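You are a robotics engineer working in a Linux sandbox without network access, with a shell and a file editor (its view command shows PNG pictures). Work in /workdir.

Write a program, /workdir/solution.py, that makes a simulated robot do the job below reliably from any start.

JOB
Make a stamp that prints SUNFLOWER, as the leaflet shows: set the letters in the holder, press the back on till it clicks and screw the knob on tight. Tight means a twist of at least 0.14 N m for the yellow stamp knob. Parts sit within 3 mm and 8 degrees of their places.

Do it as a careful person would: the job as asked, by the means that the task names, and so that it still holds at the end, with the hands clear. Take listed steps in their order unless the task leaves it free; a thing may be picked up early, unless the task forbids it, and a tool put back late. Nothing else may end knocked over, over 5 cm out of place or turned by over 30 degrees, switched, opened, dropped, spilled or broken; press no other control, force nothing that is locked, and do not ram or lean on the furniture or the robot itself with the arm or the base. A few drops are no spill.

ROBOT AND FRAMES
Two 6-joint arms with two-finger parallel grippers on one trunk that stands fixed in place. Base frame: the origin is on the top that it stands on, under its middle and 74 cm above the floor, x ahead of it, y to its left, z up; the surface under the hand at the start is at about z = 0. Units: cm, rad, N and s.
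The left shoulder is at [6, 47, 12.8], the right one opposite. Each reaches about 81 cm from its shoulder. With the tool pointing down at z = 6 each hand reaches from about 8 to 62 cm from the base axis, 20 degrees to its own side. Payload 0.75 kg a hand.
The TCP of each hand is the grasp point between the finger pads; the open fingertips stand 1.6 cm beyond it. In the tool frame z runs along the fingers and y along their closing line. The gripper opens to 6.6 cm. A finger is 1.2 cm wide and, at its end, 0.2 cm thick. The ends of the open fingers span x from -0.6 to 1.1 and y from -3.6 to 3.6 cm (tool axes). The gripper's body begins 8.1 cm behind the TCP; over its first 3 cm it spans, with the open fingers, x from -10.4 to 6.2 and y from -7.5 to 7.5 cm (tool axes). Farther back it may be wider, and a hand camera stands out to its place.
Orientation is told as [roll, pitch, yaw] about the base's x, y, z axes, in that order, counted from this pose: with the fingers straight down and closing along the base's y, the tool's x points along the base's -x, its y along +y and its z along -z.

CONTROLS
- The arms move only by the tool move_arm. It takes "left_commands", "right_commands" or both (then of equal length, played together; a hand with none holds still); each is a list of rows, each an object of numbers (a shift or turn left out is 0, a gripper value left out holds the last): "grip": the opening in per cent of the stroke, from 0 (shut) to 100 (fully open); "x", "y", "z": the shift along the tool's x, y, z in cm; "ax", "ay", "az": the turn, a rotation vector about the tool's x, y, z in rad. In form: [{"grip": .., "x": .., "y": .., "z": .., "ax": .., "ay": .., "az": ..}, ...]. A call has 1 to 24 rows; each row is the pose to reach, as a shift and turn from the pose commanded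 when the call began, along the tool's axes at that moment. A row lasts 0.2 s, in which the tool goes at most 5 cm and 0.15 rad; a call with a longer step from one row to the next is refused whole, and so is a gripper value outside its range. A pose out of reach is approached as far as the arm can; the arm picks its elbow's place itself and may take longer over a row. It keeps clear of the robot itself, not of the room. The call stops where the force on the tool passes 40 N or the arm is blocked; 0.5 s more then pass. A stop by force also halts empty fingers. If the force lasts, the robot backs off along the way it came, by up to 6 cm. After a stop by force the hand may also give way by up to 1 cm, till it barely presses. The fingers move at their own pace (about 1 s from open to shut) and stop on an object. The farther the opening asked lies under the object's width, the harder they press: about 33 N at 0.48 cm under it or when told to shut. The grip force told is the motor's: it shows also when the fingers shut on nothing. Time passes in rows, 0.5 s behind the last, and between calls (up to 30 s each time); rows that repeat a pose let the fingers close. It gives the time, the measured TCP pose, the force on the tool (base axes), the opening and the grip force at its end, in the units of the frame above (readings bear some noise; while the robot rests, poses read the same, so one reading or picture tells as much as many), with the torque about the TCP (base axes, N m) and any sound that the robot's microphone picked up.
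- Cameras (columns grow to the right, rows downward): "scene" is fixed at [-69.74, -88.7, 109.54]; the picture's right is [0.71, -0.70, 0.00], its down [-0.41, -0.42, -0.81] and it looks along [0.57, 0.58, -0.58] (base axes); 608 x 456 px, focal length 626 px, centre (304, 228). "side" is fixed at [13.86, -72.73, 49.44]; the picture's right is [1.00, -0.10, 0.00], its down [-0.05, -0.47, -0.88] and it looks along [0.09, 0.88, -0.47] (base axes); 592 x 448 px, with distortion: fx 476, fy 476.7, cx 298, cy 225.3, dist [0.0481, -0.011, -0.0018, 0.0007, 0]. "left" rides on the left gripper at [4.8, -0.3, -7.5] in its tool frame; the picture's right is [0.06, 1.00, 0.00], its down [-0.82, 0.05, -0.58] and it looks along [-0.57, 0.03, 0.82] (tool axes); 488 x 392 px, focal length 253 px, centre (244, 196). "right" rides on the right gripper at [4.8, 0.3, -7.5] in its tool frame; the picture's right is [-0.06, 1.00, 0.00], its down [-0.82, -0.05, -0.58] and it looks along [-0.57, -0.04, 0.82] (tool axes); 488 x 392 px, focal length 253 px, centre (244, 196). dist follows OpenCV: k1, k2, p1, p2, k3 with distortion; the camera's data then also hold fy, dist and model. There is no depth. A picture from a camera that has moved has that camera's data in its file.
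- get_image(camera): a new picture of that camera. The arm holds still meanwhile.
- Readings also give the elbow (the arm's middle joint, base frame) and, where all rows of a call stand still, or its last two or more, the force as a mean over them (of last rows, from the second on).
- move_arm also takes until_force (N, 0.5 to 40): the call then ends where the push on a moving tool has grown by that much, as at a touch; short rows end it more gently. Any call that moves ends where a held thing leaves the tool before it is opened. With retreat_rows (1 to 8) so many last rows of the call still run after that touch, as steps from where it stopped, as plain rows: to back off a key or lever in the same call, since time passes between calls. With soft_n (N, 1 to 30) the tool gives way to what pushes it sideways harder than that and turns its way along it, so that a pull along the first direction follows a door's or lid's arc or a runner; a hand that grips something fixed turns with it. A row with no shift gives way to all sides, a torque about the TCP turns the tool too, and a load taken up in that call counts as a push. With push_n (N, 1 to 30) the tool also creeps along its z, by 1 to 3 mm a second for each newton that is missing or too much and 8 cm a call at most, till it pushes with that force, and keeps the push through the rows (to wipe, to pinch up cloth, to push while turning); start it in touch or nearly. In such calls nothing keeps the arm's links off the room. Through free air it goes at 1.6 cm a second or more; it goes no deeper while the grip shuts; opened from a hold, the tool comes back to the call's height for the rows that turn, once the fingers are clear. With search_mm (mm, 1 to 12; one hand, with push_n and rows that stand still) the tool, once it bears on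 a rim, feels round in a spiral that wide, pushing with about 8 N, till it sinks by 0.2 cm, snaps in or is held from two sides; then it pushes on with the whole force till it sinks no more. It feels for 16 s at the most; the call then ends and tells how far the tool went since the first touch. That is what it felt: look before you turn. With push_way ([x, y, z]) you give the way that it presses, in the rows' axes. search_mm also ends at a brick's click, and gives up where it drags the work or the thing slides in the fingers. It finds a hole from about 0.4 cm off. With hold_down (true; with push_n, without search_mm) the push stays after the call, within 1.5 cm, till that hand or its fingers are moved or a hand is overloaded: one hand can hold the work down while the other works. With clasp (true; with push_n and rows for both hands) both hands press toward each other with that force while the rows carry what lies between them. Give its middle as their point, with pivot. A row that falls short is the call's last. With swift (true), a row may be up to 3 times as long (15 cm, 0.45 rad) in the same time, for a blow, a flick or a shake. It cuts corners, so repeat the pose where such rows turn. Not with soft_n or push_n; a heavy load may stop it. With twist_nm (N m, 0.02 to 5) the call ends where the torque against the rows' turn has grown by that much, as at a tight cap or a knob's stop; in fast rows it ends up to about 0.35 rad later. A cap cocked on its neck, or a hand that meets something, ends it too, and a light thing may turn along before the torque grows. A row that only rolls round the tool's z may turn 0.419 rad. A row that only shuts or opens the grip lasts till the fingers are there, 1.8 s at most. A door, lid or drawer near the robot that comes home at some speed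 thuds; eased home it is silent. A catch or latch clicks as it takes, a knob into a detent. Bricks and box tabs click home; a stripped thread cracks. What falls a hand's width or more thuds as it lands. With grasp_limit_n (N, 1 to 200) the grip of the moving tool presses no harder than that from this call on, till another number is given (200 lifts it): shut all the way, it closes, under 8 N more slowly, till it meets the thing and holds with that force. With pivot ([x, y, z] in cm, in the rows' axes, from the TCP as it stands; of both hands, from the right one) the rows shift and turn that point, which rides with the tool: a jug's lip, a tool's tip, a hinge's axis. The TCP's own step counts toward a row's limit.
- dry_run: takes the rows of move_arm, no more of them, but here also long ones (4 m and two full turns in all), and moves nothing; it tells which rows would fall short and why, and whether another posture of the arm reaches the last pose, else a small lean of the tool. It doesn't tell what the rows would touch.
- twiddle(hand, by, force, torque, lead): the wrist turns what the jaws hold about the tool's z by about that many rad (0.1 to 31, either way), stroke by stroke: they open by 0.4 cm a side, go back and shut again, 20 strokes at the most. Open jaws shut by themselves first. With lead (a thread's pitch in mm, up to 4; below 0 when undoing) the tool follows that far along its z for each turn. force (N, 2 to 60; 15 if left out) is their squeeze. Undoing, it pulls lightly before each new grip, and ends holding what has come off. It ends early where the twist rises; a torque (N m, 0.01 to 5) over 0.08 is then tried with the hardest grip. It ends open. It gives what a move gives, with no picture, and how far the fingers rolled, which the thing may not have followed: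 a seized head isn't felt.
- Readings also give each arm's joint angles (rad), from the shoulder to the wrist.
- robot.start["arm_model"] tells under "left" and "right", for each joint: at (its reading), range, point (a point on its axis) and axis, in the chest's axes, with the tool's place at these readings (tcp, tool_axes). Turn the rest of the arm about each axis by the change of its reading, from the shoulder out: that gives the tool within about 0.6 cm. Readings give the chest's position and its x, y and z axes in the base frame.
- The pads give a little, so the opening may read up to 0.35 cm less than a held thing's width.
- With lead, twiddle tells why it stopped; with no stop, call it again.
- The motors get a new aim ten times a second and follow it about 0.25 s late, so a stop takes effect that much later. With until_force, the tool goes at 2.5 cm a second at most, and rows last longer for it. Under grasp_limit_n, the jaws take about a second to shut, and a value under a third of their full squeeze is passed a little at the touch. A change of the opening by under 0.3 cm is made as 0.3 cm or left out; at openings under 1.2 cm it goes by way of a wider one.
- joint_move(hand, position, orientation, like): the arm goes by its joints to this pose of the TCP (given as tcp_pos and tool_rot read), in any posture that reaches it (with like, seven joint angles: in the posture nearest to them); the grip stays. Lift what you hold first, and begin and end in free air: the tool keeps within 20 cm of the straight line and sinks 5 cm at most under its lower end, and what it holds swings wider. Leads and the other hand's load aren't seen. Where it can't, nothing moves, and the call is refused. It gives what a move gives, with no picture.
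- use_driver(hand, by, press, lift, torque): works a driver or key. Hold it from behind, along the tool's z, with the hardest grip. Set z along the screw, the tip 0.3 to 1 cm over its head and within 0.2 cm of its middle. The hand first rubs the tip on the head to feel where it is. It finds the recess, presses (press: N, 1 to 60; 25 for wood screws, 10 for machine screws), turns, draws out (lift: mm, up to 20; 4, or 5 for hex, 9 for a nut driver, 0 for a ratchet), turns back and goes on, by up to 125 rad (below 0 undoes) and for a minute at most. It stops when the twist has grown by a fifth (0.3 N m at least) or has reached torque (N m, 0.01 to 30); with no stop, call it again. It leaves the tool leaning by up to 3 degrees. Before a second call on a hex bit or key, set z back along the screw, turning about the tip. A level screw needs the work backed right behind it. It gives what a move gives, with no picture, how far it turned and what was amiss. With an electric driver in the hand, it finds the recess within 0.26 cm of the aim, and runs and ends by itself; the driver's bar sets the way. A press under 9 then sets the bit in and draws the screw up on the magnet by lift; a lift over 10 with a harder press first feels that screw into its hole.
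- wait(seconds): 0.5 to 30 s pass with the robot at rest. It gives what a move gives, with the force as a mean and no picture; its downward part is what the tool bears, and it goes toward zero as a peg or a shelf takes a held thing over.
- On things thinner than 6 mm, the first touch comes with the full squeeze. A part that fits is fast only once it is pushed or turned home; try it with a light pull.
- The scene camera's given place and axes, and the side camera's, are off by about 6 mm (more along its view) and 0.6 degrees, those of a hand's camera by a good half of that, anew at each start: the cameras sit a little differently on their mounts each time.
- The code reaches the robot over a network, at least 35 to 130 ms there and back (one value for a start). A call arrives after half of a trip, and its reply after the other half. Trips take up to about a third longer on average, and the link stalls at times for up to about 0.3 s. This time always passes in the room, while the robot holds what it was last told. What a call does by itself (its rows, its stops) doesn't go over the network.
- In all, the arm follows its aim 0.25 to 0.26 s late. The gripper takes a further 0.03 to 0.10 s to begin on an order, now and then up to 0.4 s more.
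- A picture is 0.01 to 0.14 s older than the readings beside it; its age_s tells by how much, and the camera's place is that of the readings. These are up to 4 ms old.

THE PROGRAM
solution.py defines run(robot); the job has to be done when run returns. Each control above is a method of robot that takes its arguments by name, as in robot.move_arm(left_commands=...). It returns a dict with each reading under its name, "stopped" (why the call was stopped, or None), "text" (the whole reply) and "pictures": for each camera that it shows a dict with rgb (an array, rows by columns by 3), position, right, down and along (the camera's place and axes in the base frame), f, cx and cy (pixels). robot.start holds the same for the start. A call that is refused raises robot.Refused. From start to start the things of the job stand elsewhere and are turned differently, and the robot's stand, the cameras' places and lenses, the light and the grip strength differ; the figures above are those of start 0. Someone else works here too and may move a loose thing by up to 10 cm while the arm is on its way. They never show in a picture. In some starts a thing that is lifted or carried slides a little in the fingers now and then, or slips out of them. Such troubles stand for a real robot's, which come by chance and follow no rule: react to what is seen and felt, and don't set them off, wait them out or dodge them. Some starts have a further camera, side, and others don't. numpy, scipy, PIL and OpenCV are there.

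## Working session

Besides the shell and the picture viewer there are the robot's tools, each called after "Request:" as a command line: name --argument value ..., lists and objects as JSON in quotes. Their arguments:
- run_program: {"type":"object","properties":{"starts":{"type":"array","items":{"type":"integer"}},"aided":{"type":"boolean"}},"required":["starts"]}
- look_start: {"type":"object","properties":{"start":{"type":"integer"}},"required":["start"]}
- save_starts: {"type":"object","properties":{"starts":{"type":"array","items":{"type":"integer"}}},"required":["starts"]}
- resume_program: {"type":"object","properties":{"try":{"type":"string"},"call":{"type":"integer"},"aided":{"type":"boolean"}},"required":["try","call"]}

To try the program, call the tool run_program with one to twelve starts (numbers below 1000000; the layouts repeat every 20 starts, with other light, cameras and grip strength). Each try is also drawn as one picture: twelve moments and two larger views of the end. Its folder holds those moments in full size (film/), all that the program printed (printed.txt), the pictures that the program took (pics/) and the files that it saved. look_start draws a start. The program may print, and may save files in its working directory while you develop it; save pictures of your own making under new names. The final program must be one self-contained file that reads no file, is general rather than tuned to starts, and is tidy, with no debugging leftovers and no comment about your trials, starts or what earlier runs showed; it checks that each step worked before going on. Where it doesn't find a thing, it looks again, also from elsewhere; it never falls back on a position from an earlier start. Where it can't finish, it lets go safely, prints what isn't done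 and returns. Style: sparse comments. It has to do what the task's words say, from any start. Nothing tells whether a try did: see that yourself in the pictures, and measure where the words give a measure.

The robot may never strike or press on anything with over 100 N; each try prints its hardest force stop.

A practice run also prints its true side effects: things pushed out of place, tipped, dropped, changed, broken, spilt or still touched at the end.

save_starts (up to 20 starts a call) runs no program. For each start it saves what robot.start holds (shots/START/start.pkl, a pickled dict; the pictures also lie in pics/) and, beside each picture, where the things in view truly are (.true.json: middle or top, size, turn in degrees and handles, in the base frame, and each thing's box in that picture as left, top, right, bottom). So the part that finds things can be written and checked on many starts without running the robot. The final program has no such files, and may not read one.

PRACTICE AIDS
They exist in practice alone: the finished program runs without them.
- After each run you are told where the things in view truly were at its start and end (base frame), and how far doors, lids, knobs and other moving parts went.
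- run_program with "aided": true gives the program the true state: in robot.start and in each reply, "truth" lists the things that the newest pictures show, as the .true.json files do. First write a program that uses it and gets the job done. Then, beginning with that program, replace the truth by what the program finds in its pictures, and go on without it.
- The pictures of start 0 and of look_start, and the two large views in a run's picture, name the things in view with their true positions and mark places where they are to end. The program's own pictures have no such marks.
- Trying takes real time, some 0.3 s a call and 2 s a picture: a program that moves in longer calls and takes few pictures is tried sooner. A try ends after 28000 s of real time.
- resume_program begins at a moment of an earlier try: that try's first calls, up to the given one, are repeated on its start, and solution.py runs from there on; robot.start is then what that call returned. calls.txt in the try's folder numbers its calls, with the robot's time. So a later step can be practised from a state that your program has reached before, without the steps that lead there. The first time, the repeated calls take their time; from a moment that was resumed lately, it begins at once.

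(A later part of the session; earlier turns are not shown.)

```bash
cd /workdir; cat src/h_plan.py
```

```text
# ---------------------------------------------------------------- planning

LIFT = 7.0
QUARTERS = np.arange(4) * np.pi / 2
TWELFTHS = np.arange(12) * np.pi / 6
Grasp = namedtuple('Grasp', 'T span held width cost final')


def make_grasp(shape, T, cost, final=False):
    """A grip with the tool near T in the shape's frame: the tool's pose and the shape's width between the pads,
    both before and after the fingers shut. With a final grip the part can be fitted."""
    body = np.vstack([shape.points * scale for k in (1, 0.7, 0.4, 0.1) for scale in ((k, 1, 1), (1, k, 1))])

    def extent(tool):
        x, y, z = apply(inv(tool), body).T
        y = y[(z < 1.7) & (abs(x - 0.3) < 1.4 - 0.3 * z)]
        return (y.min(), y.max()) if len(y) else (0, 0)

    held = inv(centred(inv(T), shape))
    return Grasp(T @ pose(np.mean(extent(T)) * EY), np.ptp(extent(T)), held, np.ptp(extent(held)), cost, final)


def usual_grasps():
    def at(z, yaw, tilt, depth, aside=-0.3):
        return tool_at(z * EZ, yaw, tilt * DEG) @ pose((aside, 0, depth - 1.6))

    tilts, across = range(-135, 136, 15), QUARTERS[1::2]
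    pegs = [(at(3.35 if abs(tilt) < 60 else 3, yaw, tilt, depth), 0.5 - depth, yaw in across and -30 <= tilt <= 15)
            for yaw, tilt, depth in itertools.product(QUARTERS, tilts, (0.5, 0.25, 0))]
    pegs += [(flat(0, 0, PEG_LENGTH / 2, yaw) @ spin(np.pi / 2 * EX) @ at(0, flip, 0, 0.45), 2)
             for yaw, flip in itertools.product(QUARTERS, (0, np.pi))]
    backs = [(pose(y * EY) @ at(0.3, yaw, tilt, depth), abs(y) + 20 * depth ** 2, y == 0 and abs(tilt) < 20)
             for yaw, tilt, depth, y in itertools.product(across, range(-30, 31, 15), (0, -0.15, -0.35), (0, -2, 2))]
    backs += [(pose((0, y, BACK_THICKNESS / 2)) @ spin((side + askew) * DEG * EY) @ at(0, yaw, tilt, 0), abs(askew) / 8)
              for side, askew, yaw, tilt, y in itertools.product((-90, 90), (0, -25, 25), across, (-30, -15, 0), (-3, 3))]
    knobs = [(at(2.4, yaw, tilt, depth, 0), 1.1 - depth, tilt == 0)
             for yaw, tilt, depth in itertools.product(TWELFTHS, tilts, (1.1, 0.6))]
    return {shape: [make_grasp(shape, *row) for row in rows]
            for shape, rows in ((PEG, pegs), (BACK, backs), (KNOB, knobs))}


GRASPS = usual_grasps()
HAND_POINTS = np.vstack([f.vertices + (0, s * 1.5, 0) for s, f in FINGERS.items()] + [PALM.vertices])


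def spare_grasps(world, part):
    """Grips that are shifted and askew at random, and have room where a hemmed-in part lies."""
    rng, found = world.rng, []
    usual = [g for g in GRASPS[part.shape] if (part.T @ g.T)[2, 2] < -0.5]
    chances = np.array([g.width for g in usual]) ** 2
    slides = {PEG: (0 * EZ, -1.7 * EZ), BACK: (-3 * EY, 3 * EY), KNOB: (0 * EZ, 0 * EZ)}[part.shape]
    for i in rng.choice(len(usual), 3000, p=chances / chances.sum()) if usual else ():
        askew = (rng.normal(size=3) * (12, 15, 12)).clip(-25, 25) * DEG
        T = (pose(slides[0] + rng.random() * (slides[1] - slides[0])) @ usual[i].T @ pose(EZ, turn(askew))
             @ pose(rng.uniform(-0.25, 0.25, 3) - EZ))
        grasp = make_grasp(part.shape, T, 1 + 5 * norm(askew[::2]))
        tool = part.T @ grasp.T
        if abs(grasp.width - usual[i].width) < 0.1 and any(
                np.isfinite(strain(arm, tool[None])[0]) and clearance(world, arm, tool, grasp.span + 0.7, part) > 0.1
                for arm in world.arms):
            found.append(grasp)
            if len(found) == 40:
                break
    return found


def approach(tool):
    """The poses by which the hand comes to a grip from straight above: a slanting hand goes along its pads last."""
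    closing = tool[:3, 1]
    return [pose(2.2 * unit(EZ - closing[2] * closing)) @ tool] * int(abs(closing[2]) > 0.2) + [tool]


def strain(arm, tools, exact=False):
    """How awkward the tool poses are for the arm; infinite where it cannot reach them and lift from them."""
    q, slack = arm.solve(tools)
    slack = np.minimum(slack, arm.solve(raised(tools, LIFT))[1])
    pitch = np.arcsin(tools[:, 2, 0].clip(-1, 1))
    cost = ((pitch + 10 * DEG) / (30 * DEG)) ** 2 + 8 * tools[:, 2, 1] ** 2 + 12 * np.maximum(0.3 - slack, 0)
    stretch = 30 * np.maximum(1.05 - q[:, 2], 0) * exact
    return np.where(slack > 0.06, cost + stretch + 0.1 * abs(q[:, 5]), np.inf)


def clearance(world, arm, tool, width, part):
    """The room left around the hand, beyond the margins that its body needs."""
    others = [t for t in world.things() if t is not part]
    fingers = [finger for T in approach(tool) for finger in fingers_at(T, width)]
    palms = [Thing(PALM, T) for T in approach(tool)]
    return min(min(finger.distance(t) for finger in fingers for t in others),
               min(palm.distance(t) for palm in palms for t in others) - 0.6,
               min(body.distance(t) for body in fingers + palms for t in world.furniture(arm)) - 1.2)


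def room(world, part, T):
    """How far the part, put down at T, would be from all else."""
    others = [Thing(FITTINGS, np.eye(4)), world.leaflet] + [t for t in world.things()[1:] if t is not part]
    return min(Thing(part.shape, T).distance(t) for t in others)


def stances(part):
    """How a part may be put down from where it is. An overturned back is let go so that it tips flat."""
    if part.T[2, 2] > 0.85:
        return [np.eye(4)]
    lying = ([spin(roll * DEG * EY) for roll in (-45, 45)] if part.shape is BACK
             else [spin(np.pi / 2 * EY) @ spin(roll * EZ) for roll in QUARTERS])
    return [np.eye(4), max(lying, key=lambda T: T[2, :3] @ part.T[2, :3])]


def stopovers(world, part, ways, around=(0, 0)):
    """Free poses on the mat at which a part may be put down, turned in one of the ways."""
    poses = []
    for _ in range(1000):
        x, y = np.clip(around + world.rng.normal(size=2) * (7, 10), (-13, -33), (11, 33))
        for way in ways:
            T = spin(world.rng.uniform(0, 2 * np.pi) * EZ) @ way
            foot = np.r_[apply(T, part.shape.middle)[:2], apply(T, part.shape.vertices)[:, 2].min()]
            T = pose((x, y, MAT_TOP) - foot) @ T
            if room(world, part, T) > 2.5:
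                poses.append(T)
        if len(poses) >= 200:
            break
    return poses


def plan(world, part, targets):
    """The first leg of the cheapest way to a target: the arm, the grasp, and a stopover or the target's index."""
    grasps = GRASPS[part.shape]
    found = cheapest(world, part, grasps, [], targets)
    if not found and part.shape is BACK and part.T[2, 2] < 0.85:
        return righting(world, part)
    if not found or found[0] > 6:
        stops = stopovers(world, part, stances(part))
        found = (cheapest(world, part, grasps, stops, targets) or found
                 or cheapest(world, part, grasps + spare_grasps(world, part), stops, targets))
    return found and found[1:]


def righting(world, back):
    """A leg that lays an overturned back flat, lets it go so that it tips flat, or else turns it part of the way."""
    grasps = [grasp._replace(final=True) for grasp in GRASPS[BACK] + spare_grasps(world, back)]
    for roll in (0, 45, 90, 120):
        stops = stopovers(world, back, [spin(s * roll * DEG * EY) for s in (-1, 1)])
        if found := cheapest(world, back, grasps, [], stops):
            return found[1], found[2], stops[found[4]], None
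    return None


def cheapest(world, part, grasps, stops, targets):
    poses = np.array([part.T] + stops + targets)
    first = 1 + len(stops)
    tools = poses[:, None] @ np.array([g.held for g in grasps])
    tools[0] = part.T @ np.array([g.T for g in grasps])
    low = tools[..., 2, :3] @ HAND_POINTS.T + tools[..., 2, 3:]
    usable = (tools[..., 2, 2] < -0.45) & (low.min(2) > ground(tools[..., :3, 3]) - 0.3)
    usable[first:] &= [g.final for g in grasps]
    cost = np.full(usable.shape + (2,), np.inf)
    for a, arm in enumerate(world.arms):
        cost[usable, a] = strain(arm, tools[usable], np.nonzero(usable)[0] >= first)
    cost[:first] += np.array([g.cost for g in grasps])[:, None]
    cost[1:first] += 3 * (poses[1:first, 2, 2] < 0.9)[:, None, None]
    checked = set()
    for _ in range(400):
        # Per number of legs left: the cost of arriving anywhere with each grasp and arm, and of going on from there.
        arrivals, left = [], np.where(np.arange(len(poses)) < first, np.inf, 0)
        for _ in range(4 if stops else 1):
            arrivals.append(cost + left[:, None, None])
            left = np.minimum(left, (cost + arrivals[-1].min(0)).min((1, 2)) + 3)
        if np.isinf(left[0]):
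            return None
        at, legs = 0, []
        while at < first:
            arrival = arrivals.pop()
            g, a = np.unravel_index((cost[at] + arrival.min(0)).argmin(), cost.shape[1:])
            legs.append((at, arrival[:, g, a].argmin(), g, a))
            at = legs[-1][1]
        fresh = {(p, g, a) for *ends, g, a in legs for p in ends} - checked
        if not fresh:
            _, to, g, a = legs[0]
            return left[0], world.arms[a], grasps[g], poses[to] if to < first else None, to - first
        checked |= fresh
        for p, g, a in fresh:
            free = clearance(world, world.arms[a], tools[p, g], (grasps[g].width if p else grasps[g].span) + 0.7, part)
            cost[p, g, a] += 6 * max(0.3 - free, 0) if free > 0.08 else np.inf
    return None


def route(world, arm, goal):
    """Joint readings from here to the goal, bowed upward or outward as far as it takes to pass clear."""
    held = [(arm.load.shape, arm.grip)] if arm.load else []
    bodies = [(f.shape, f.T) for f in fingers_at(np.eye(4), arm.width)] + [(PALM, np.eye(4))] + held
    points = np.vstack([apply(T, shape.vertices) for shape, T in bodies])
    floor = min(world.ceiling(), *(apply(arm.tool(q), points)[:, 2].min() for q in (arm.q, goal))) - 0.3
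    middle = (arm.q + goal) / 2
    inward = unit(np.array([-5, 25 * arm.sign, 0]) - arm.tool(middle)[:3, 3] * (1, 1, 0))
    for up, aside in sorted(itertools.product((0, 2, 5, 9, 14), (0, 5, 10, 18)), key=sum):
        q, slack = arm.solve((pose(up * EZ + aside * inward) @ arm.tool(middle))[None])
        bow = wrap(q[0] - middle) if up or aside else np.zeros(6)
        t = eased(int(np.max((abs(goal - arm.q) + 2.5 * abs(bow)) / JOINT_STEP)) + 1)[:, None]
        path = arm.q + (goal - arm.q) * t + 4 * t * (1 - t) * bow
        tools = [arm.tool(q) for q in path]
        if (arm.slack(path).min() > 0 or not (up or aside)) \
                and min(apply(T, points)[:, 2].min() for T in tools) > floor \
                and all(Thing(shape, tool @ T).distance(t) > 1 for tool in tools[1:-2:2] for shape, T in bodies
                        for t in world.furniture(arm)):
            return list(path)
    return None


def viewpoints(world, points, normals, weights, near):
    """Arms and joint readings from which the points show well, best first, with what they would gain."""
    rng, n, found = world.rng, 1500, []
    for arm in world.arms:
        tools = (turns(rng.uniform(-np.pi, np.pi, (n, 1)) * EZ) @ pose(R=DOWN)
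                 @ turns((rng.normal(size=(n, 3)) * (10, 18, 0)).clip(-40, 40) * DEG))
        rays = unit(np.c_[rng.uniform(-0.5, 0.5, n), rng.uniform(-0.6, 0, n), np.ones(n)])
        seen = apply(arm.mount, rays * near * rng.uniform(0.6, 0.95, (n, 1)))
        aims = points[rng.choice(len(points), n, p=weights / weights.sum())]
        tools[:, :3, 3] = aims - np.einsum('nij,nj->ni', tools[:, :3, :3], seen)
        q, slack = arm.solve(tools)
        good = (slack > 0.1) & ((tools[:, 2, :3] @ HAND_POINTS.T).min(1) + tools[:, 2, 3] > world.ceiling() + 0.5)
        gain = sight(arm, tools[good] @ arm.mount, points, normals, near) @ weights
        rows = (abs(q[good] - arm.q) / JOINT_STEP).max(1)
        found += [(g / (1 + r / 60), g, arm, T) for g, r, T in zip(gain, rows, tools[good])]
    for _, gain, arm, T in sorted(found, key=lambda entry: -entry[0])[:200]:
        if clearance(world, arm, T, STROKE, None) > 1:
            yield gain, arm, T
```

```bash
cd /workdir; cat src/g_world.py
```

```text
# --------------------------------------------------------------- the world

NEAR = 26


def centred(grip, shape):
    """The pose in the tool's frame nearest to grip at which both pads lie flat on the shape."""
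    closing = grip[1, :3]
    k = abs(closing).argmax()
    normal = unit(closing * (1, 1, 0)) if shape is KNOB and k < 2 else np.sign(closing[k]) * np.eye(3)[k]
    grip = pose(EZ) @ spin(np.cross(grip[:3, :3] @ normal, EY)) @ pose(-EZ) @ grip
    return pose(-apply(grip, BACK_THICKNESS / 2 * EZ if shape is BACK else shape.middle) * EY) @ grip


class World:
    """What the hand cameras have shown of the table."""

    def __init__(self, robot):
        self.robot, self.rng = robot, np.random.default_rng(0)
        self.base = inv(find_board(robot.start['pictures']))
        self.arms = [Arm(robot, side, self.base) for side in ('left', 'right')]
        self.board, self.holder = Thing(BOARD, np.eye(4)), Thing(HOLDER, HOLDER_HOME)
        self.leaflet = Thing(LEAFLET, np.eye(4))
        self.parts, self.hints, self.fallen = [], [], None
        self.cells = corners(np.arange(-33, 22, 3), np.arange(-48, 49, 3), [2])
        self.unseen = 1.0 * (abs(self.cells[:, :2] - (-4.5, 0)) < (19, 38)).all(1)
        for arm in self.arms:
            self.look(arm, robot.start['pictures'][arm.side])

    def things(self):
        return [self.board, self.holder] + self.parts

    def others(self, part):
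        """What the part may rest on."""
        return [t for t in self.things() if t is not part and (t.shape is not part.shape or t.shape is PEG)
                and all(t is not arm.load for arm in self.arms)]

    def furniture(self, arm):
        shift = pose(arm.errors[6:])
        return [self.leaflet, Thing(TRUNK, shift @ self.base), Thing(SHOULDER, shift @ arm.stand)]

    def ceiling(self):
        """The height above which a hand and its load pass over everything, also a fallen part not seen since."""
        standing = [t for t in self.things() if all(t is not arm.load for arm in self.arms)]
        return max(t.heights().max() for t in standing) + (4 if self.fallen else 1.3)

    def lose(self, part):
        """Forgets a part, and marks the table around it for another search."""
        self.parts.remove(part)
        self.unseen += 3 * np.exp(-0.5 * (norm((self.cells - part.middle())[:, :2], axis=1) / 7) ** 2)

    def look(self, arm, picture=None):
        view = View(picture or self.robot.get_image(camera=arm.side)['pictures'][arm.side])
        view.fingers = fingers_at(inv(arm.mount), arm.width)
        if self.locate(arm, view):
            self.discover(view)
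            for part in self.parts:
                if part.shape is PEG and not part.fitted:
                    read_peg(view, part, self.things())
                    if part is not arm.load:
                        orient_peg(part)
            uv, depth = view.project(self.cells)
            clear = view.cast(uv, self.things())[0] > depth - 1
            self.unseen *= 1 - sight(arm, view.T[None], self.cells, EZ, 34)[0] * np.where(clear, 0.95, 0.5)
        return view

    def locate(self, arm, view):
        """Fits the camera, then each known part, then all together. Returns whether the picture made sense."""
        expected, J, covariance = arm.expected_camera()
        camera = (view, expected, np.linalg.inv(covariance))
        fixed = [(view, t, self.things()) for t in (self.board, self.holder)]
        vague = np.trace(covariance[:3, :3])
        for widen in (1, 4, 16):
            view.T = expected
            if vague > 0.3 or widen > 1:
                view.T = search_pose(view, self.board, covariance * widen, self.rng)
            self.carry(arm, view)
            reaches = (8, 5, 3, 2) if vague * widen > 0.1 else (4, 2.5)
            share, count = align([(view, expected, camera[2] / widen)], fixed, reaches)[1][0]
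            if share > 0.35 or count < 40 * share:
                break
        else:
            view.T = expected
            self.carry(arm, view)
            return False
        self.carry(arm, view)
        holder = self.holder.T
        movers = [camera, (self.holder, HOLDER_HOME, sigmas((0.05, 0.05, 0.01), (0.1, 0.4, 0.3)))]
        movers += filter(None, [self.track(view, part) for part in list(self.parts) if part is not arm.load])
        H, shares = align(movers, [(view, t, self.things()) for t in [self.board] + [m[0] for m in movers[1:]]], (2, 1.5))
        doubts = np.linalg.inv(H)
        for i, (part, _, _) in enumerate(movers[2:], 2):
            part.doubt = doubts[6 * i:6 * i + 6, 6 * i:6 * i + 6]
            self.land(view, part)
        if shares[1, 1] < 25:
            self.holder.T = holder
        arm.learn(view.T, expected, J, covariance, shares[0, 1] > 60)
        if arm.load:
            self.track_load(arm, view)
        return True

    def land(self, view, part):
        """Slides a part in a free pose along the line of sight, out of what bears it or down onto it."""
        if not part.resting:
            points, ray = apply(part.T, part.shape.vertices), unit(part.middle() - view.T[:3, 3])
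            apart = min(part.distance(t) for t in self.others(part))
            drop = min((points[:, 2] - ground(points)).min(), apart - np.clip(apart, -0.15, 0))
            part.T = pose(ray * np.clip(drop / max(-ray[2], 0.5), -0.5, 0.5)) @ part.T

    def carry(self, arm, view):
        if arm.load:
            arm.load.T = view.T @ inv(arm.mount) @ arm.grip

    def refit(self, view, part, doubt, astray):
        """Fits a part near its pose or, failing that, farther astray. Returns the share found and the prior used."""
        def shake(poses, scale):
            return poses @ nudges(self.rng.multivariate_normal(np.zeros(6), astray * scale ** 2, len(poses)))

        start, results = part.T, []
        for prior in (doubt, doubt + astray):
            if results:
                part.T = hunt(view, part.shape, shake(np.tile(start, (1500, 1, 1)), 1), shake, (0.4, 0.2, 0.1))
            mover = (part, part.T, np.linalg.inv(prior))
            share, count = align([mover], [(view, part, self.things())], (3, 2, 1.5))[1][0]
            results.append((share * min(count / 8, 1) - 0.1 * len(results), part.T, mover))
            if results[-1][0] > 0.7:
                break
        share, part.T, mover = max(results, key=lambda result: result[0])
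        return share, mover

    def track(self, view, part):
        uv, depth = view.project(part.middle())
        if not view.inside(uv, -part.shape.radius * view.f / max(depth, 1)):
            return None
        expected = len(visible_edges(view, part, self.things(), 3.0).points)
        if expected < 14:
            return None
        before = part.T
        drift = part.drift(0.02 if part.fitted else 0.1)
        share, mover = self.refit(view, part, part.doubt + drift, 16 * drift + 4 * part.doubt)
        distance = norm(part.middle() - view.T[:3, 3])
        if not part.fitted and (self.contrast(view, part) < -0.5
                                or part.shape is BACK and self.stud_shows(view, part.T) < 0):
            share = 0
        if share > 0.5 and (distance < 17 and expected >= 50 or self.pinned(view, part)):
            part.nearest = min(part.nearest, distance)
            return mover
        part.T = before
        if expected >= 25 and (share < 0.2 and self.contrast(view, part) < -0.4 if part.fitted else share < 0.4):
            self.lose(part)
        return None

    def pinned(self, view, part):
        """Whether the picture by itself tells where the part is."""
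        edges = visible_edges(view, part, self.things(), 3.0)
        marks = find_marks(view, part, edges, 1.5)
        residual, _, J = misfit(view, part, marks)
        loose = part.drift(2) + part.doubt
        doubt = np.linalg.inv(J.T * trust(residual, marks, 1.5) @ J / PIXEL_SIGMA ** 2 + np.linalg.inv(loose))
        return np.trace(doubt[:3, :3]) < 0.3 ** 2

    def track_load(self, arm, view):
        part = arm.load
        arm.grip = centred(arm.grip, part.shape)
        self.carry(arm, view)
        A = adjoint(inv(arm.grip) @ pose(EZ))
        doubt, astray = (A @ np.linalg.inv(sigmas((shift, 0.02, shift), (0.5, angle, 0.5))) @ A.T
                         for shift, angle in ((0.12, 2), (0.5, 15)))
        share, _ = self.refit(view, part, doubt, astray)
        arm.grip_seen = share > 0.45
        if arm.grip_seen:
            arm.grip = arm.mount @ inv(view.T) @ part.T
        self.carry(arm, view)

    def chart(self, view):
        """Per pixel: the stuff that it should show, and whether an unknown part may show there."""
        u, v = np.meshgrid(*(np.arange(1, n, 3) for n in view.size))
        _, which, stuff, _ = view.cast(np.c_[u.ravel(), v.ravel()], self.things() + [self.leaflet])
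        stuff, free = (cv2.resize(np.uint8(a).reshape(u.shape), view.size.tolist(), interpolation=cv2.INTER_NEAREST)
                       for a in (stuff, (which == 0) | (which == 1) & (stuff != ANY)))
        for back in (part for part in self.parts if part.shape is BACK):
            uv, depth = view.project(apply(back.T, 1.7 * EZ))
            cv2.circle(stuff, uv.astype(int).tolist(), int(0.6 * view.f / max(depth, 5)), YELLOW, -1)
        return stuff, morph(free & (stuff != YELLOW), cv2.MORPH_ERODE, 3)

    def discover(self, view):
        known, tries = list(self.parts), Counter()
        for uv, shape, anchor, stances in seeds(view, *self.chart(view), self.rng):
            around = uv + 1.5 * corners((-1, 0, 1), (-1, 0, 1), [0])[:, :2]
            twins = [part for part in self.parts if part.shape is shape and shape is not PEG]
            if ((view.cast(around, [part for part in self.parts if part not in known])[1] >= 0).any()
                    or any(arm.load in twins for arm in self.arms)
                    or shape is BACK and (tries[anchor] >= 2 or self.holder.shape is STAMP)):
                continue
            tries[anchor] += 1
            part = self.identify(view, shape, uv, anchor, stances)
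            if part and all(np.diff(rate(view, shape, np.array([twin.T, part.T]))) > 2 for twin in twins):
                self.parts = [p for p in self.parts if p not in twins] + [part]
                if self.fallen is shape:
                    self.fallen = None

    def identify(self, view, shape, uv, anchor, stances):
        """The part that explains a seed, if one does. Likelier stances are favoured."""
        others = self.others(Thing(shape, None))
        heights, found = relief(others), []
        for rank, stance in enumerate(stances):
            T = guess_pose(view, shape, uv, anchor, stance, heights, self.rng)
            if T is None or norm(self.cells[:, :2] - T[:2, 3], axis=1).min() > 3:
                continue
            part = Thing(shape, T, stance is not None and shape is not BACK)
            if shape is PEG and part.distance(self.holder) < 0.1:
                part.resting = False
            prior = (part, T, np.linalg.inv(part.drift(0.5)))
            H, [(share, count)] = align([prior], [(view, part, self.things())], (3, 2, 1.5))
            part.doubt, part.nearest = np.linalg.inv(H), norm(part.middle() - view.T[:3, 3])
            score = rate(view, shape, part.T[None])[0] + count / 25
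            self.land(view, part)
            apart = min(part.distance(t) for t in others)
            fits = (share > (0.76 if stance is None else 0.65) and count >= (30 if shape is BACK else 14) and score > 13 and apart > -0.3
                    and (self.contrast(view, part) > -0.35 if part.resting else apart < 0.5 and self.plausible(view, part)))
            found.append((fits, score + 10 * share - 2.5 * min(rank, 2), part))
            if fits and share > 0.8 and part.resting:
                break
        fits, merit, part = max(found, key=lambda entry: entry[:2], default=(False, 0, None))
        if not fits and merit > 10 and all(norm(part.middle() - p) > 3 for _, _, p in self.hints):
            self.hints.append((merit, shape, part.middle()))
        return part if fits else None

    def plausible(self, view, part):
        """A part in a free pose has to be seen well, above the ground, and suit the colours better than what is behind."""
        points = apply(part.T, part.shape.vertices)
        if part.shape is BACK:
            sure = self.orient_back(view, part) > 0
        else:
            sure = part.nearest < NEAR and view.inside(view.project(points)[0]).all()
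        return sure and (points[:, 2] > ground(points) - 0.3).all() and self.contrast(view, part, 0.5) > 0.1

    def orient_back(self, view, part):
        """Turns the back over if its stud or, failing that, its tilt speaks for it. Returns how sure that is."""
        flip = pose(BACK_THICKNESS * EZ, turn(np.pi * EY))
        own, other = (self.stud_shows(view, T) for T in (part.T, part.T @ flip))
        if other > max(own, 0) or own == other == 0 and part.T[2, 2] < -0.85:
            part.T, part.doubt, own, other = part.T @ flip, adjoint(flip) @ part.doubt @ adjoint(flip).T, other, own
        return own or -other or part.T[2, 2] - 0.85

    def stud_shows(self, view, T):
        """1 if the stud of a back at T shows, -1 if it should and does not, 0 if it is out of sight."""
        uv, depth = view.project(apply(T, spread(BACK_THICKNESS * EZ, STUD_TOP * EZ, 0.1)))
        others = [t for t in self.things() if t.shape is not BACK]
        _, which, stuff, _ = view.cast(uv, [Thing(BACK, T)] + others + view.hand())
        due = (which == 0) & (stuff == YELLOW) & view.inside(uv, 12) & (depth > 1) & (depth < NEAR - 3)
        if due.sum() < 4:
            return 0
        brass = morph(view.brass, cv2.MORPH_DILATE, 2 * int(0.4 * view.f / depth.mean()) + 1)
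        return 1 if sample(np.uint8(brass), uv[due]).any() else -1

    def contrast(self, view, part, on_wood=0):
        """How much better the colours suit the part than what is behind it."""
        points = apply(part.T, part.shape.vertices)
        uv = view.project(self.rng.dirichlet(np.full(len(points), 0.1), 200) @ points)[0]
        others = [t for t in self.things() if t is not part and (t.shape is not part.shape or t.shape is PEG)]
        _, which, stuff, _ = view.cast(uv, [part] + others + view.hand())
        _, thing, behind, _ = view.cast(uv, others)
        suits, rows = view.suit(uv), np.nonzero((which == 0) & view.inside(uv))[0]
        rival = np.where((thing == 0) & (behind == WOOD), on_wood, suits[np.arange(len(uv)), behind])
        return (suits[rows, stuff[rows]] - rival[rows]).sum() / max(len(rows), 50)


def sight(arm, cameras, points, normals, near):
    """How well the arm's camera, at each of its poses, would show each point; near is the distance wanted."""
    lens = arm.lens
    rays = points - cameras[:, None, :3, 3]
    c = rays @ cameras[:, :3, :3]
    uv = (c[..., :2] / np.maximum(c[..., 2:], 0.1) * lens.f + lens.centre).clip(-9, 999)
    facing = -(unit(rays) * normals).sum(2)
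    return sample(arm.window, uv) * ramp(norm(rays, axis=2), near + 4, near - 6) * ramp(facing, 0.2, 0.7)
```

```bash
cd /workdir; cat src/f_find.py; cat tmp/drop.py tmp/noletters.py
```

```text
# ---------------------------------------------------------- finding things

def find_board(pictures):
    """The board's pose in the base frame: the rectangle that holds most mat and least table."""
    x, y = np.meshgrid(np.arange(-20, 90, 0.5), np.arange(-80, 80, 0.5))
    votes = np.zeros(x.shape, np.float32)
    for name, picture in pictures.items():
        view = View(picture)
        uv, depth = view.project(np.dstack([x, y, np.full_like(x, MAT_TOP)]))
        vote = sample(view.suits[..., MAT] - view.suits[..., WOOD], uv) * (view.inside(uv) & (depth > 1))
        votes += vote * (0.3 if name in ('left', 'right') else 1)
    best = (-np.inf, None)
    for yaw in np.arange(-20, 21, 2) * DEG:
        M = cv2.getRotationMatrix2D((110, 160), yaw / DEG, 1)
        score = cv2.blur(cv2.warpAffine(votes, M, votes.shape[::-1]), [int(2 * s) + 1 for s in BOARD_SIZE])
        _, top, _, at = cv2.minMaxLoc(score)
        u, v = cv2.invertAffineTransform(M) @ (*at, 1)
        best = max(best, (top * (1 - 0.3 * abs(yaw)), (u / 2 - 20, v / 2 - 80, 0, yaw)))
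    return flat(*best[1])


def draw_glyph(strokes):
    image = np.zeros((200, 200), np.uint8)
    cv2.polylines(image, [np.int32(np.array(s) * [40, -40] + 100) for s in strokes], False, 255, 16)
    return cv2.resize(image, (50, 50), interpolation=cv2.INTER_AREA) / 255


INK = np.array([draw_glyph(strokes) for strokes in GLYPHS.values()])
# Each printed face: its middle, right and up in the peg's frame, and half the letter's height.
PRINTS = (((0, 0, PEG_LENGTH), -EY, EX, 0.325),
          ((-PEG_WIDTH / 2, 0, 3.3), -EY, EZ, 0.41), ((PEG_WIDTH / 2, 0, 3.3), EY, EZ, 0.41))


def read_peg(view, peg, scene):
    """Weighs each letter and quarter turn by the label and the side print."""
    spots = corners(np.linspace(-1.75, 1.75, 15), np.linspace(-1.6, 1.6, 13), [0])[:, :2]
    things = [peg] + [t for t in scene if t is not peg] + view.hand()
    for quarter, (middle, right, up, size) in itertools.product(range(4), PRINTS):
        face = peg.T @ spin(quarter * np.pi / 2 * EZ) @ pose(middle, np.c_[right, up, np.cross(right, up)])
        eye = apply(inv(face), view.T[:3, 3])
        pixels = (view.f / norm(eye)) ** 2 * eye[2] / norm(eye)
        if eye[2] < 0.3 * norm(eye) or pixels < 25:
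            continue
        inner = spots[abs(spots[:, 0]) * size < 0.6]
        uv, depth = view.project(apply(face, np.c_[inner * size, 0 * inner[:, 0]]))
        seen, which, _, _ = view.cast(uv, things)
        clear = view.inside(uv) & (which == 0) & (abs(seen - depth) < 0.1)
        if clear.mean() < 0.7:
            continue
        rays = view.rays(uv[clear, None] + 1.1 * corners((-1, 0, 1), (-1, 0, 1), [0])[:, :2]) @ face[:3, :3]
        at = (eye - rays * eye[2] / rays[..., 2:])[..., :2] / size
        column, row = np.clip(at * [10, -10] + 25, 0, 49).astype(int).transpose(2, 0, 1)
        drawn = np.log(1 - 0.93 * INK[:, row, column].mean(2)) / GAMMA
        trend = np.linalg.qr(np.c_[inner[clear], np.ones(clear.sum())])[0]
        shade = sample(view.colour, uv[clear]).mean(1)
        shade, drawn = shade - trend @ (trend.T @ shade), drawn - drawn @ trend @ trend.T
        depth = np.clip(drawn @ shade / (drawn ** 2).sum(1), 0.6, 1.6)
        left = ((shade - depth[:, None] * drawn) ** 2).mean(1)
        peg.ink[:, quarter] += min(pixels / 10, 12) * np.log(((shade ** 2).mean() + 0.002) / (left + 0.002))


def orient_peg(peg):
    """Turns the peg's frame to the quarter that its print suits best."""
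    letter, quarter = np.unravel_index((peg.ink + (1, 0, 0, 0)).argmax(), peg.ink.shape)
    quarter %= 2 if list(GLYPHS)[letter] in HALF_TURN_ALIKE else 4
    R = spin(quarter * np.pi / 2 * EZ)
    peg.T, peg.ink, peg.doubt = peg.T @ R, np.roll(peg.ink, -quarter, 1), adjoint(R).T @ peg.doubt @ adjoint(R)


SIDES = unit(np.array([(np.cos(GOLDEN_ANGLE * i), np.sin(GOLDEN_ANGLE * i), z / np.sqrt(1 - z * z))
                       for i, z in enumerate(np.linspace(-0.993, 0.993, 140))]))


@functools.cache
def probes(shape):
    """For each side that the shape may be seen from: points on its edges and faces, with weights."""
    thing, rng, rows = Thing(shape, np.eye(4)), np.random.default_rng(0), []
    view = View({'rgb': np.zeros((4, 4, 3)), 'position': 0 * EZ, 'right': EX, 'down': EY, 'along': EZ,
                 'f': 700, 'cx': 200, 'cy': 200})
    view.size = np.array([400, 400])
    for side in SIDES:
        right = unit(np.cross(side, EZ))
        view.T = pose(shape.middle + 40 * side, np.c_[right, np.cross(-side, right), -side])
        edges = visible_edges(view, thing, [], 2.0)
        chosen = np.linspace(0, len(edges.points) - 1, 40).astype(int)
        uv = rng.uniform(-1, 1, (1500, 2)) * shape.radius * 18 + 200
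        depth, which, stuff, _ = view.cast(uv, [thing])
        count = np.bincount(stuff[which == 0], minlength=ANY + 1) * (np.arange(ANY + 1) != ANY)
        chance = np.cumsum(((which == 0) / np.sqrt(np.maximum(count, 1))[stuff])[np.argsort(stuff)])
        faces = np.argsort(stuff)[np.searchsorted(chance, (np.arange(20) + 0.5) / 20 * chance[-1])]
        rows.append((np.r_[edges.points[chosen], view.T[:3, 3] + view.rays(uv[faces]) * depth[faces, None]],
                     edges.across[chosen] @ view.T[:3, :2].T, stuff[faces], len(edges.points)))
    points, across, stuff, length = map(np.array, zip(*rows))
    return points, across, stuff, np.sqrt(length / length.max())


@functools.lru_cache(1)
def contours(view):
    """Per pixel: the structure tensor of the colours, and whether the fingers leave it free."""
    gx, gy = (cv2.Sobel(view.colour, cv2.CV_32F, *d) / 8 for d in ((1, 0), (0, 1)))
    tensor = cv2.GaussianBlur(np.dstack([(gx * gx).mean(2), (gx * gy).mean(2), (gy * gy).mean(2)]), (0, 0), 0.9)
    free = np.zeros(tensor.shape[:2], np.float32)
    free[2:-2, 2:-2] = 1
    for finger in view.hand():
        for vertices, _ in finger.shape.solids:
            uv = view.project(apply(finger.T, vertices))[0]
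            cv2.fillConvexPoly(free, cv2.convexHull(np.int32(uv.clip(-9999, 9999))), 0)
    return np.dstack([tensor, cv2.erode(free, np.ones((3, 3)))])


def rate(view, shape, poses):
    """How well the picture shows the shape at each of the poses."""
    points, across, stuff, weight = probes(shape)
    D = inv(view.T) @ poses
    R = D[:, :3, :3]
    side = ((-np.einsum('nji,nj->ni', R, D[:, :3, 3]) - shape.middle) @ SIDES.T).argmax(1)
    c = points[side] @ R.transpose(0, 2, 1) + D[:, None, :3, 3]
    rays = c[..., :2] / np.maximum(c[..., 2:], 0.1)
    uv = (rays * view.f + view.centre).clip(-9, 999)
    xx, xy, yy, free = sample(contours(view), uv).transpose(2, 0, 1)
    n = unit((across[side] @ R.transpose(0, 2, 1))[..., :2])
    over = (xx[:, :40] * n[..., 0] ** 2 + 2 * xy[:, :40] * n[..., 0] * n[..., 1] + yy[:, :40] * n[..., 1] ** 2).clip(0)
    strength = (np.sqrt(over) - np.sqrt(((xx + yy)[:, :40] - over).clip(0))).clip(0)
    suit = np.take_along_axis(view.suit(uv[:, 40:]), stuff[side][..., None], 2)[..., 0]
    return (np.c_[strength / (strength + 0.025) - 0.25, suit - 0.65] * free).sum(1) * weight[side]


def hunt(view, shape, poses, shake, rounds):
    """The best pose that comes of rating the given ones and shaking the best of them."""
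    for scale in rounds:
        best = poses[np.argsort(-rate(view, shape, poses))[:25]]
        poses = np.r_[best, shake(np.repeat(best, 24, 0), scale)]
    return poses[rate(view, shape, poses).argmax()]


def on_relief(points):
    return (points[..., :2] + (40, 55)) * 10


def relief(things):
    """A map of the heights of the things' tops."""
    heights = np.zeros((1100, 700), np.float32)
    for v in sorted((apply(t.T, v) for t in things for v, _ in t.shape.solids), key=lambda v: v[:, 2].max()):
        cv2.fillConvexPoly(heights, cv2.convexHull(np.int32(on_relief(v).round())), v[:, 2].max())
    return heights


def placed(poses, points):
    """One point for each of the poses, or the same for all, taken to the board's frame."""
    return (poses[:, :3, :3] @ points[..., None])[..., 0] + poses[:, :3, 3]


def let_down(shape, poses, heights):
    """The poses sunk onto the relief. A back is pitched so that it is borne on both sides of its middle."""
    def free():
        points = SKINS[shape] @ poses[:, :3, :3].transpose(0, 2, 1) + poses[:, None, :3, 3]
        return points[..., 2] - sample(heights, on_relief(points))

    if shape is BACK:
        middles, under = placed(poses, shape.middle), free()[:, :-1].reshape(len(poses), len(RIBS), -1).min(2)
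        a, b = corners(np.nonzero(RIBS < 0)[0], np.nonzero(RIBS > 0)[0], [0])[:, :2].astype(int).T
        slopes = (under[:, a] - under[:, b]) / (RIBS[b] - RIBS[a])
        slope = slopes[np.arange(len(poses)), (under[:, a] + slopes * RIBS[a]).argmin(1)]
        poses = turns(unit(np.cross(poses[:, :3, 1], EZ)) * np.arctan(slope)[:, None]) @ poses
        poses[:, :3, 3] += middles - placed(poses, shape.middle)
    poses[:, 2, 3] -= free().min(1)
    return poses


def guess_pose(view, shape, uv, anchor, stance, heights, rng):
    """Hunts for the shape with the anchor (a middle and a spread) at the pixel, in a stance or in any (None)."""
    loose = stance is None or shape is BACK
    n, seats = 4000 if loose else 1200, SEATS[shape] if stance == 0 and not loose else np.zeros((0, 3))

    def lowest(poses):
        return (poses[:, 2, :3] @ shape.vertices.T).min(1) + poses[:, 2, 3]

    def supported(poses):
        if loose:
            return let_down(shape, poses, heights)
        return poses[stands(placed(poses, shape.middle), lowest(poses), seats)]

    def shake(poses, scale):
        angles = rng.normal(size=(len(poses), 3)) * scale * 0.3
        moved = poses @ turns(angles / shape.levers) if stance is None else turns(angles * EZ / shape.radius) @ poses
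        moved[:, :3, 3] += (placed(poses, shape.middle) - placed(moved, shape.middle)
                            + rng.normal(size=angles.shape) * (0.15, 0.15, 0) * scale)
        return supported(moved)

    poses = turns(rng.uniform(0, 2 * np.pi, (n, 1)) * EZ)
    if stance is not None:
        poses = poses @ spin(stance * EY)
    elif shape is BACK:
        poses = poses @ turns(rng.normal(size=(n, 1)) * rng.choice([0.2, 1.5], (n, 1)) * EY)
    else:
        rolls = rng.normal(size=(n, 1)) * rng.choice([0.03, 0.4], (n, 1))
        poses = poses @ turns(rng.uniform(0, 2.3, (n, 1)) * EY) @ turns(rolls * EZ)
    poses[:, 2, 3] = rng.choice([MAT_TOP, RIM_Z] if loose else sorted({0, MAT_TOP, *seats[:, 2]}), n) - lowest(poses)
    anchors = anchor[0] + rng.uniform(-1, 1, (n, 3)) * anchor[1]
    for _ in range(1 + loose):
        held = placed(poses, anchors)
        poses[:, :3, 3] += view.at_height(uv, held[:, 2:]) - held
        poses = supported(poses)
    rounds = (1.5, 1, 1, 0.6, 0.6, 0.35) if loose else (1, 0.6, 0.35)
    return hunt(view, shape, poses, shake, rounds) if len(poses) else None


def blobs(view, mask, height, least, most):
    """Middles of the mask's patches whose area, seen at that height, lies between least and most."""
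    _, _, stats, middles = cv2.connectedComponentsWithStats(np.uint8(mask & (contours(view)[..., 3] > 0)))
    far = view.project(view.at_height(middles[1:], height))[1]
    area = stats[1:, cv2.CC_STAT_AREA] * (far / view.f) ** 2
    return middles[1:][(area > least) & (area < most) & (stats[1:, cv2.CC_STAT_AREA] > 2)]


def seeds(view, expected, free, rng):
    """Pixels at which a part may show, each with the shape, an anchor on it and its stances.

    expected is the stuff that each pixel should show; free tells where no known part does.
    """
    red, green, blue = view.colour.transpose(2, 0, 1)
    brown = view.suits[..., BROWN] > 0.8
    white = morph((abs(red - blue) < 0.19) & (abs(red - green) < 0.11) & (green > 4.6), cv2.MORPH_CLOSE, 3)
    labels, depth = view.project(SEATS[PEG] + PEG_LENGTH * EZ)
    whiteness = sample(cv2.blur(np.float32(white & free), (11, 11)), labels) * view.inside(labels) * (depth > 1)
    for uv in labels[whiteness > 0.65]:
        yield uv, PEG, ((0, 0, PEG_LENGTH), (0.1, 0.1, 0)), (0,)
    for least in (5.1, 0):
        for uv in blobs(view, morph(white & free & (green > least), cv2.MORPH_OPEN, 3), 5, 0.7, 5.5):
            yield uv, PEG, ((0, 0, PEG_LENGTH), (0.3, 0.3, 0)), (0, np.pi / 2, None)
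    for uv in blobs(view, (green - blue > 0.75) & free, 3.5, 2, 20):
        yield uv, KNOB, ((0, 0, 2.6), (0.6, 0.6, 0.6)), (0, np.pi / 2, np.pi, None)
    amid_brown = cv2.blur(np.float32(brown & (free | (expected == WHITE) | (expected == BROWN))), (25, 25))
    for uv in sorted(blobs(view, view.brass, 3, 0.08, 1.5), key=lambda uv: -sample(amid_brown, uv)):
        at = int(uv[1]), int(uv[0])
        if amid_brown[at] > 0.25 and (free[at] or expected[at] in (WHITE, BROWN)):
            yield uv, BACK, ((0, 0, 1.7), (0.15, 0.15, 0.25)), (0, None, np.pi / 2)
    rows, columns = np.nonzero(morph(brown & free & (expected != BROWN), cv2.MORPH_ERODE, 7))
    for i in rng.permutation(len(rows))[:25]:
        uv = np.array([columns[i], rows[i]], float)
        yield uv, BACK, ((0, 0, 0.7), (1.1, 9.5, 0.4)), (0, None, np.pi / 2, ON_ITS_STUD)
    redness = red - green
    rubber = (redness > 0.2) & (redness > cv2.blur(redness, (13, 13)) + 0.11)
    for uv in blobs(view, rubber & free & ~morph(expected == BROWN, cv2.MORPH_DILATE, 5), 1.5, 0.04, 2):
        yield uv, PEG, ((0, 0, 0.1), (0.5, 0.5, 0.1)), (np.pi / 2, 0, np.pi, None)
    wood = (view.suits[..., WOOD] > 0.7) & ~brown & (green - blue < 0.75) & np.isin(expected, (MAT, DARK))
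    for uv in blobs(view, morph(wood & free, cv2.MORPH_OPEN, 5), 3, 1.2, 12):
        yield uv, PEG, ((0, 0, 2.5), (0.5, 0.5, 1.3)), (np.pi / 2, 0, None)
    ink = cv2.medianBlur(np.uint8(green * 40), 15) / 40 > np.maximum(green + 0.3, 4.9)
    for uv in blobs(view, morph(ink & free & ~morph(expected != WOOD, cv2.MORPH_DILATE, 7), cv2.MORPH_CLOSE, 5), 1.5, 0.15, 0.9):
        yield uv, PEG, ((-0.4, 0, 3.5), (0.4, 0.75, 0.5)), (np.pi / 2, 0)

CUT[0]=2600
DROP=dict(rng=None,left=None,load=None,done=Counter(),chance={PEG:0.35,BACK:1.0,KNOB:0.8})
_play=Arm.play
def play(self,poses,grip=None,**o):
    D=DROP
    if D['rng'] is None: D['rng']=np.random.default_rng(int(abs(self.robot.start['left_tcp_pos'][0]*1e4+self.robot.start['pictures']['left']['rgb'].sum())))
    if self.load is not D['load'] and self.load is not None:
        D['load']=self.load; name=label(self.load)
        D['left']=D['rng'].integers(2,42) if D['done'][name]<(1 if self.load.shape is PEG else 2) and D['rng'].random()<D['chance'][self.load.shape]*.6**D['done'][name] else None
        D['done'][name]+=1
    if self.load is None or D['left'] is None or grip is not None or o: return _play(self,poses,grip,**o)
    if D['left']>=len(poses):
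        D['left']-=len(poses); return _play(self,poses,grip,**o)
    k=D['left']; D['left']=None; poses=poses[:k+3]
    rows=[dict(zip(('x','y','z','ax','ay','az'),gap(self.aim,T).tolist())) for T in poses]
    rows[k]['grip']=float(min(100*(self.width+0.9)/STROKE,100))
    self.read(self.robot.move_arm(**{self.side+'_commands':rows})); self.aim=poses[-1]; self.synced=False
    say('DROP',label(self.load),(self.tool()@self.grip)[:3,3])
    return 'DROP '+label(self.load)
Arm.play=play

Job.unset_slots=lambda s:[]
CUT[0]=900
```

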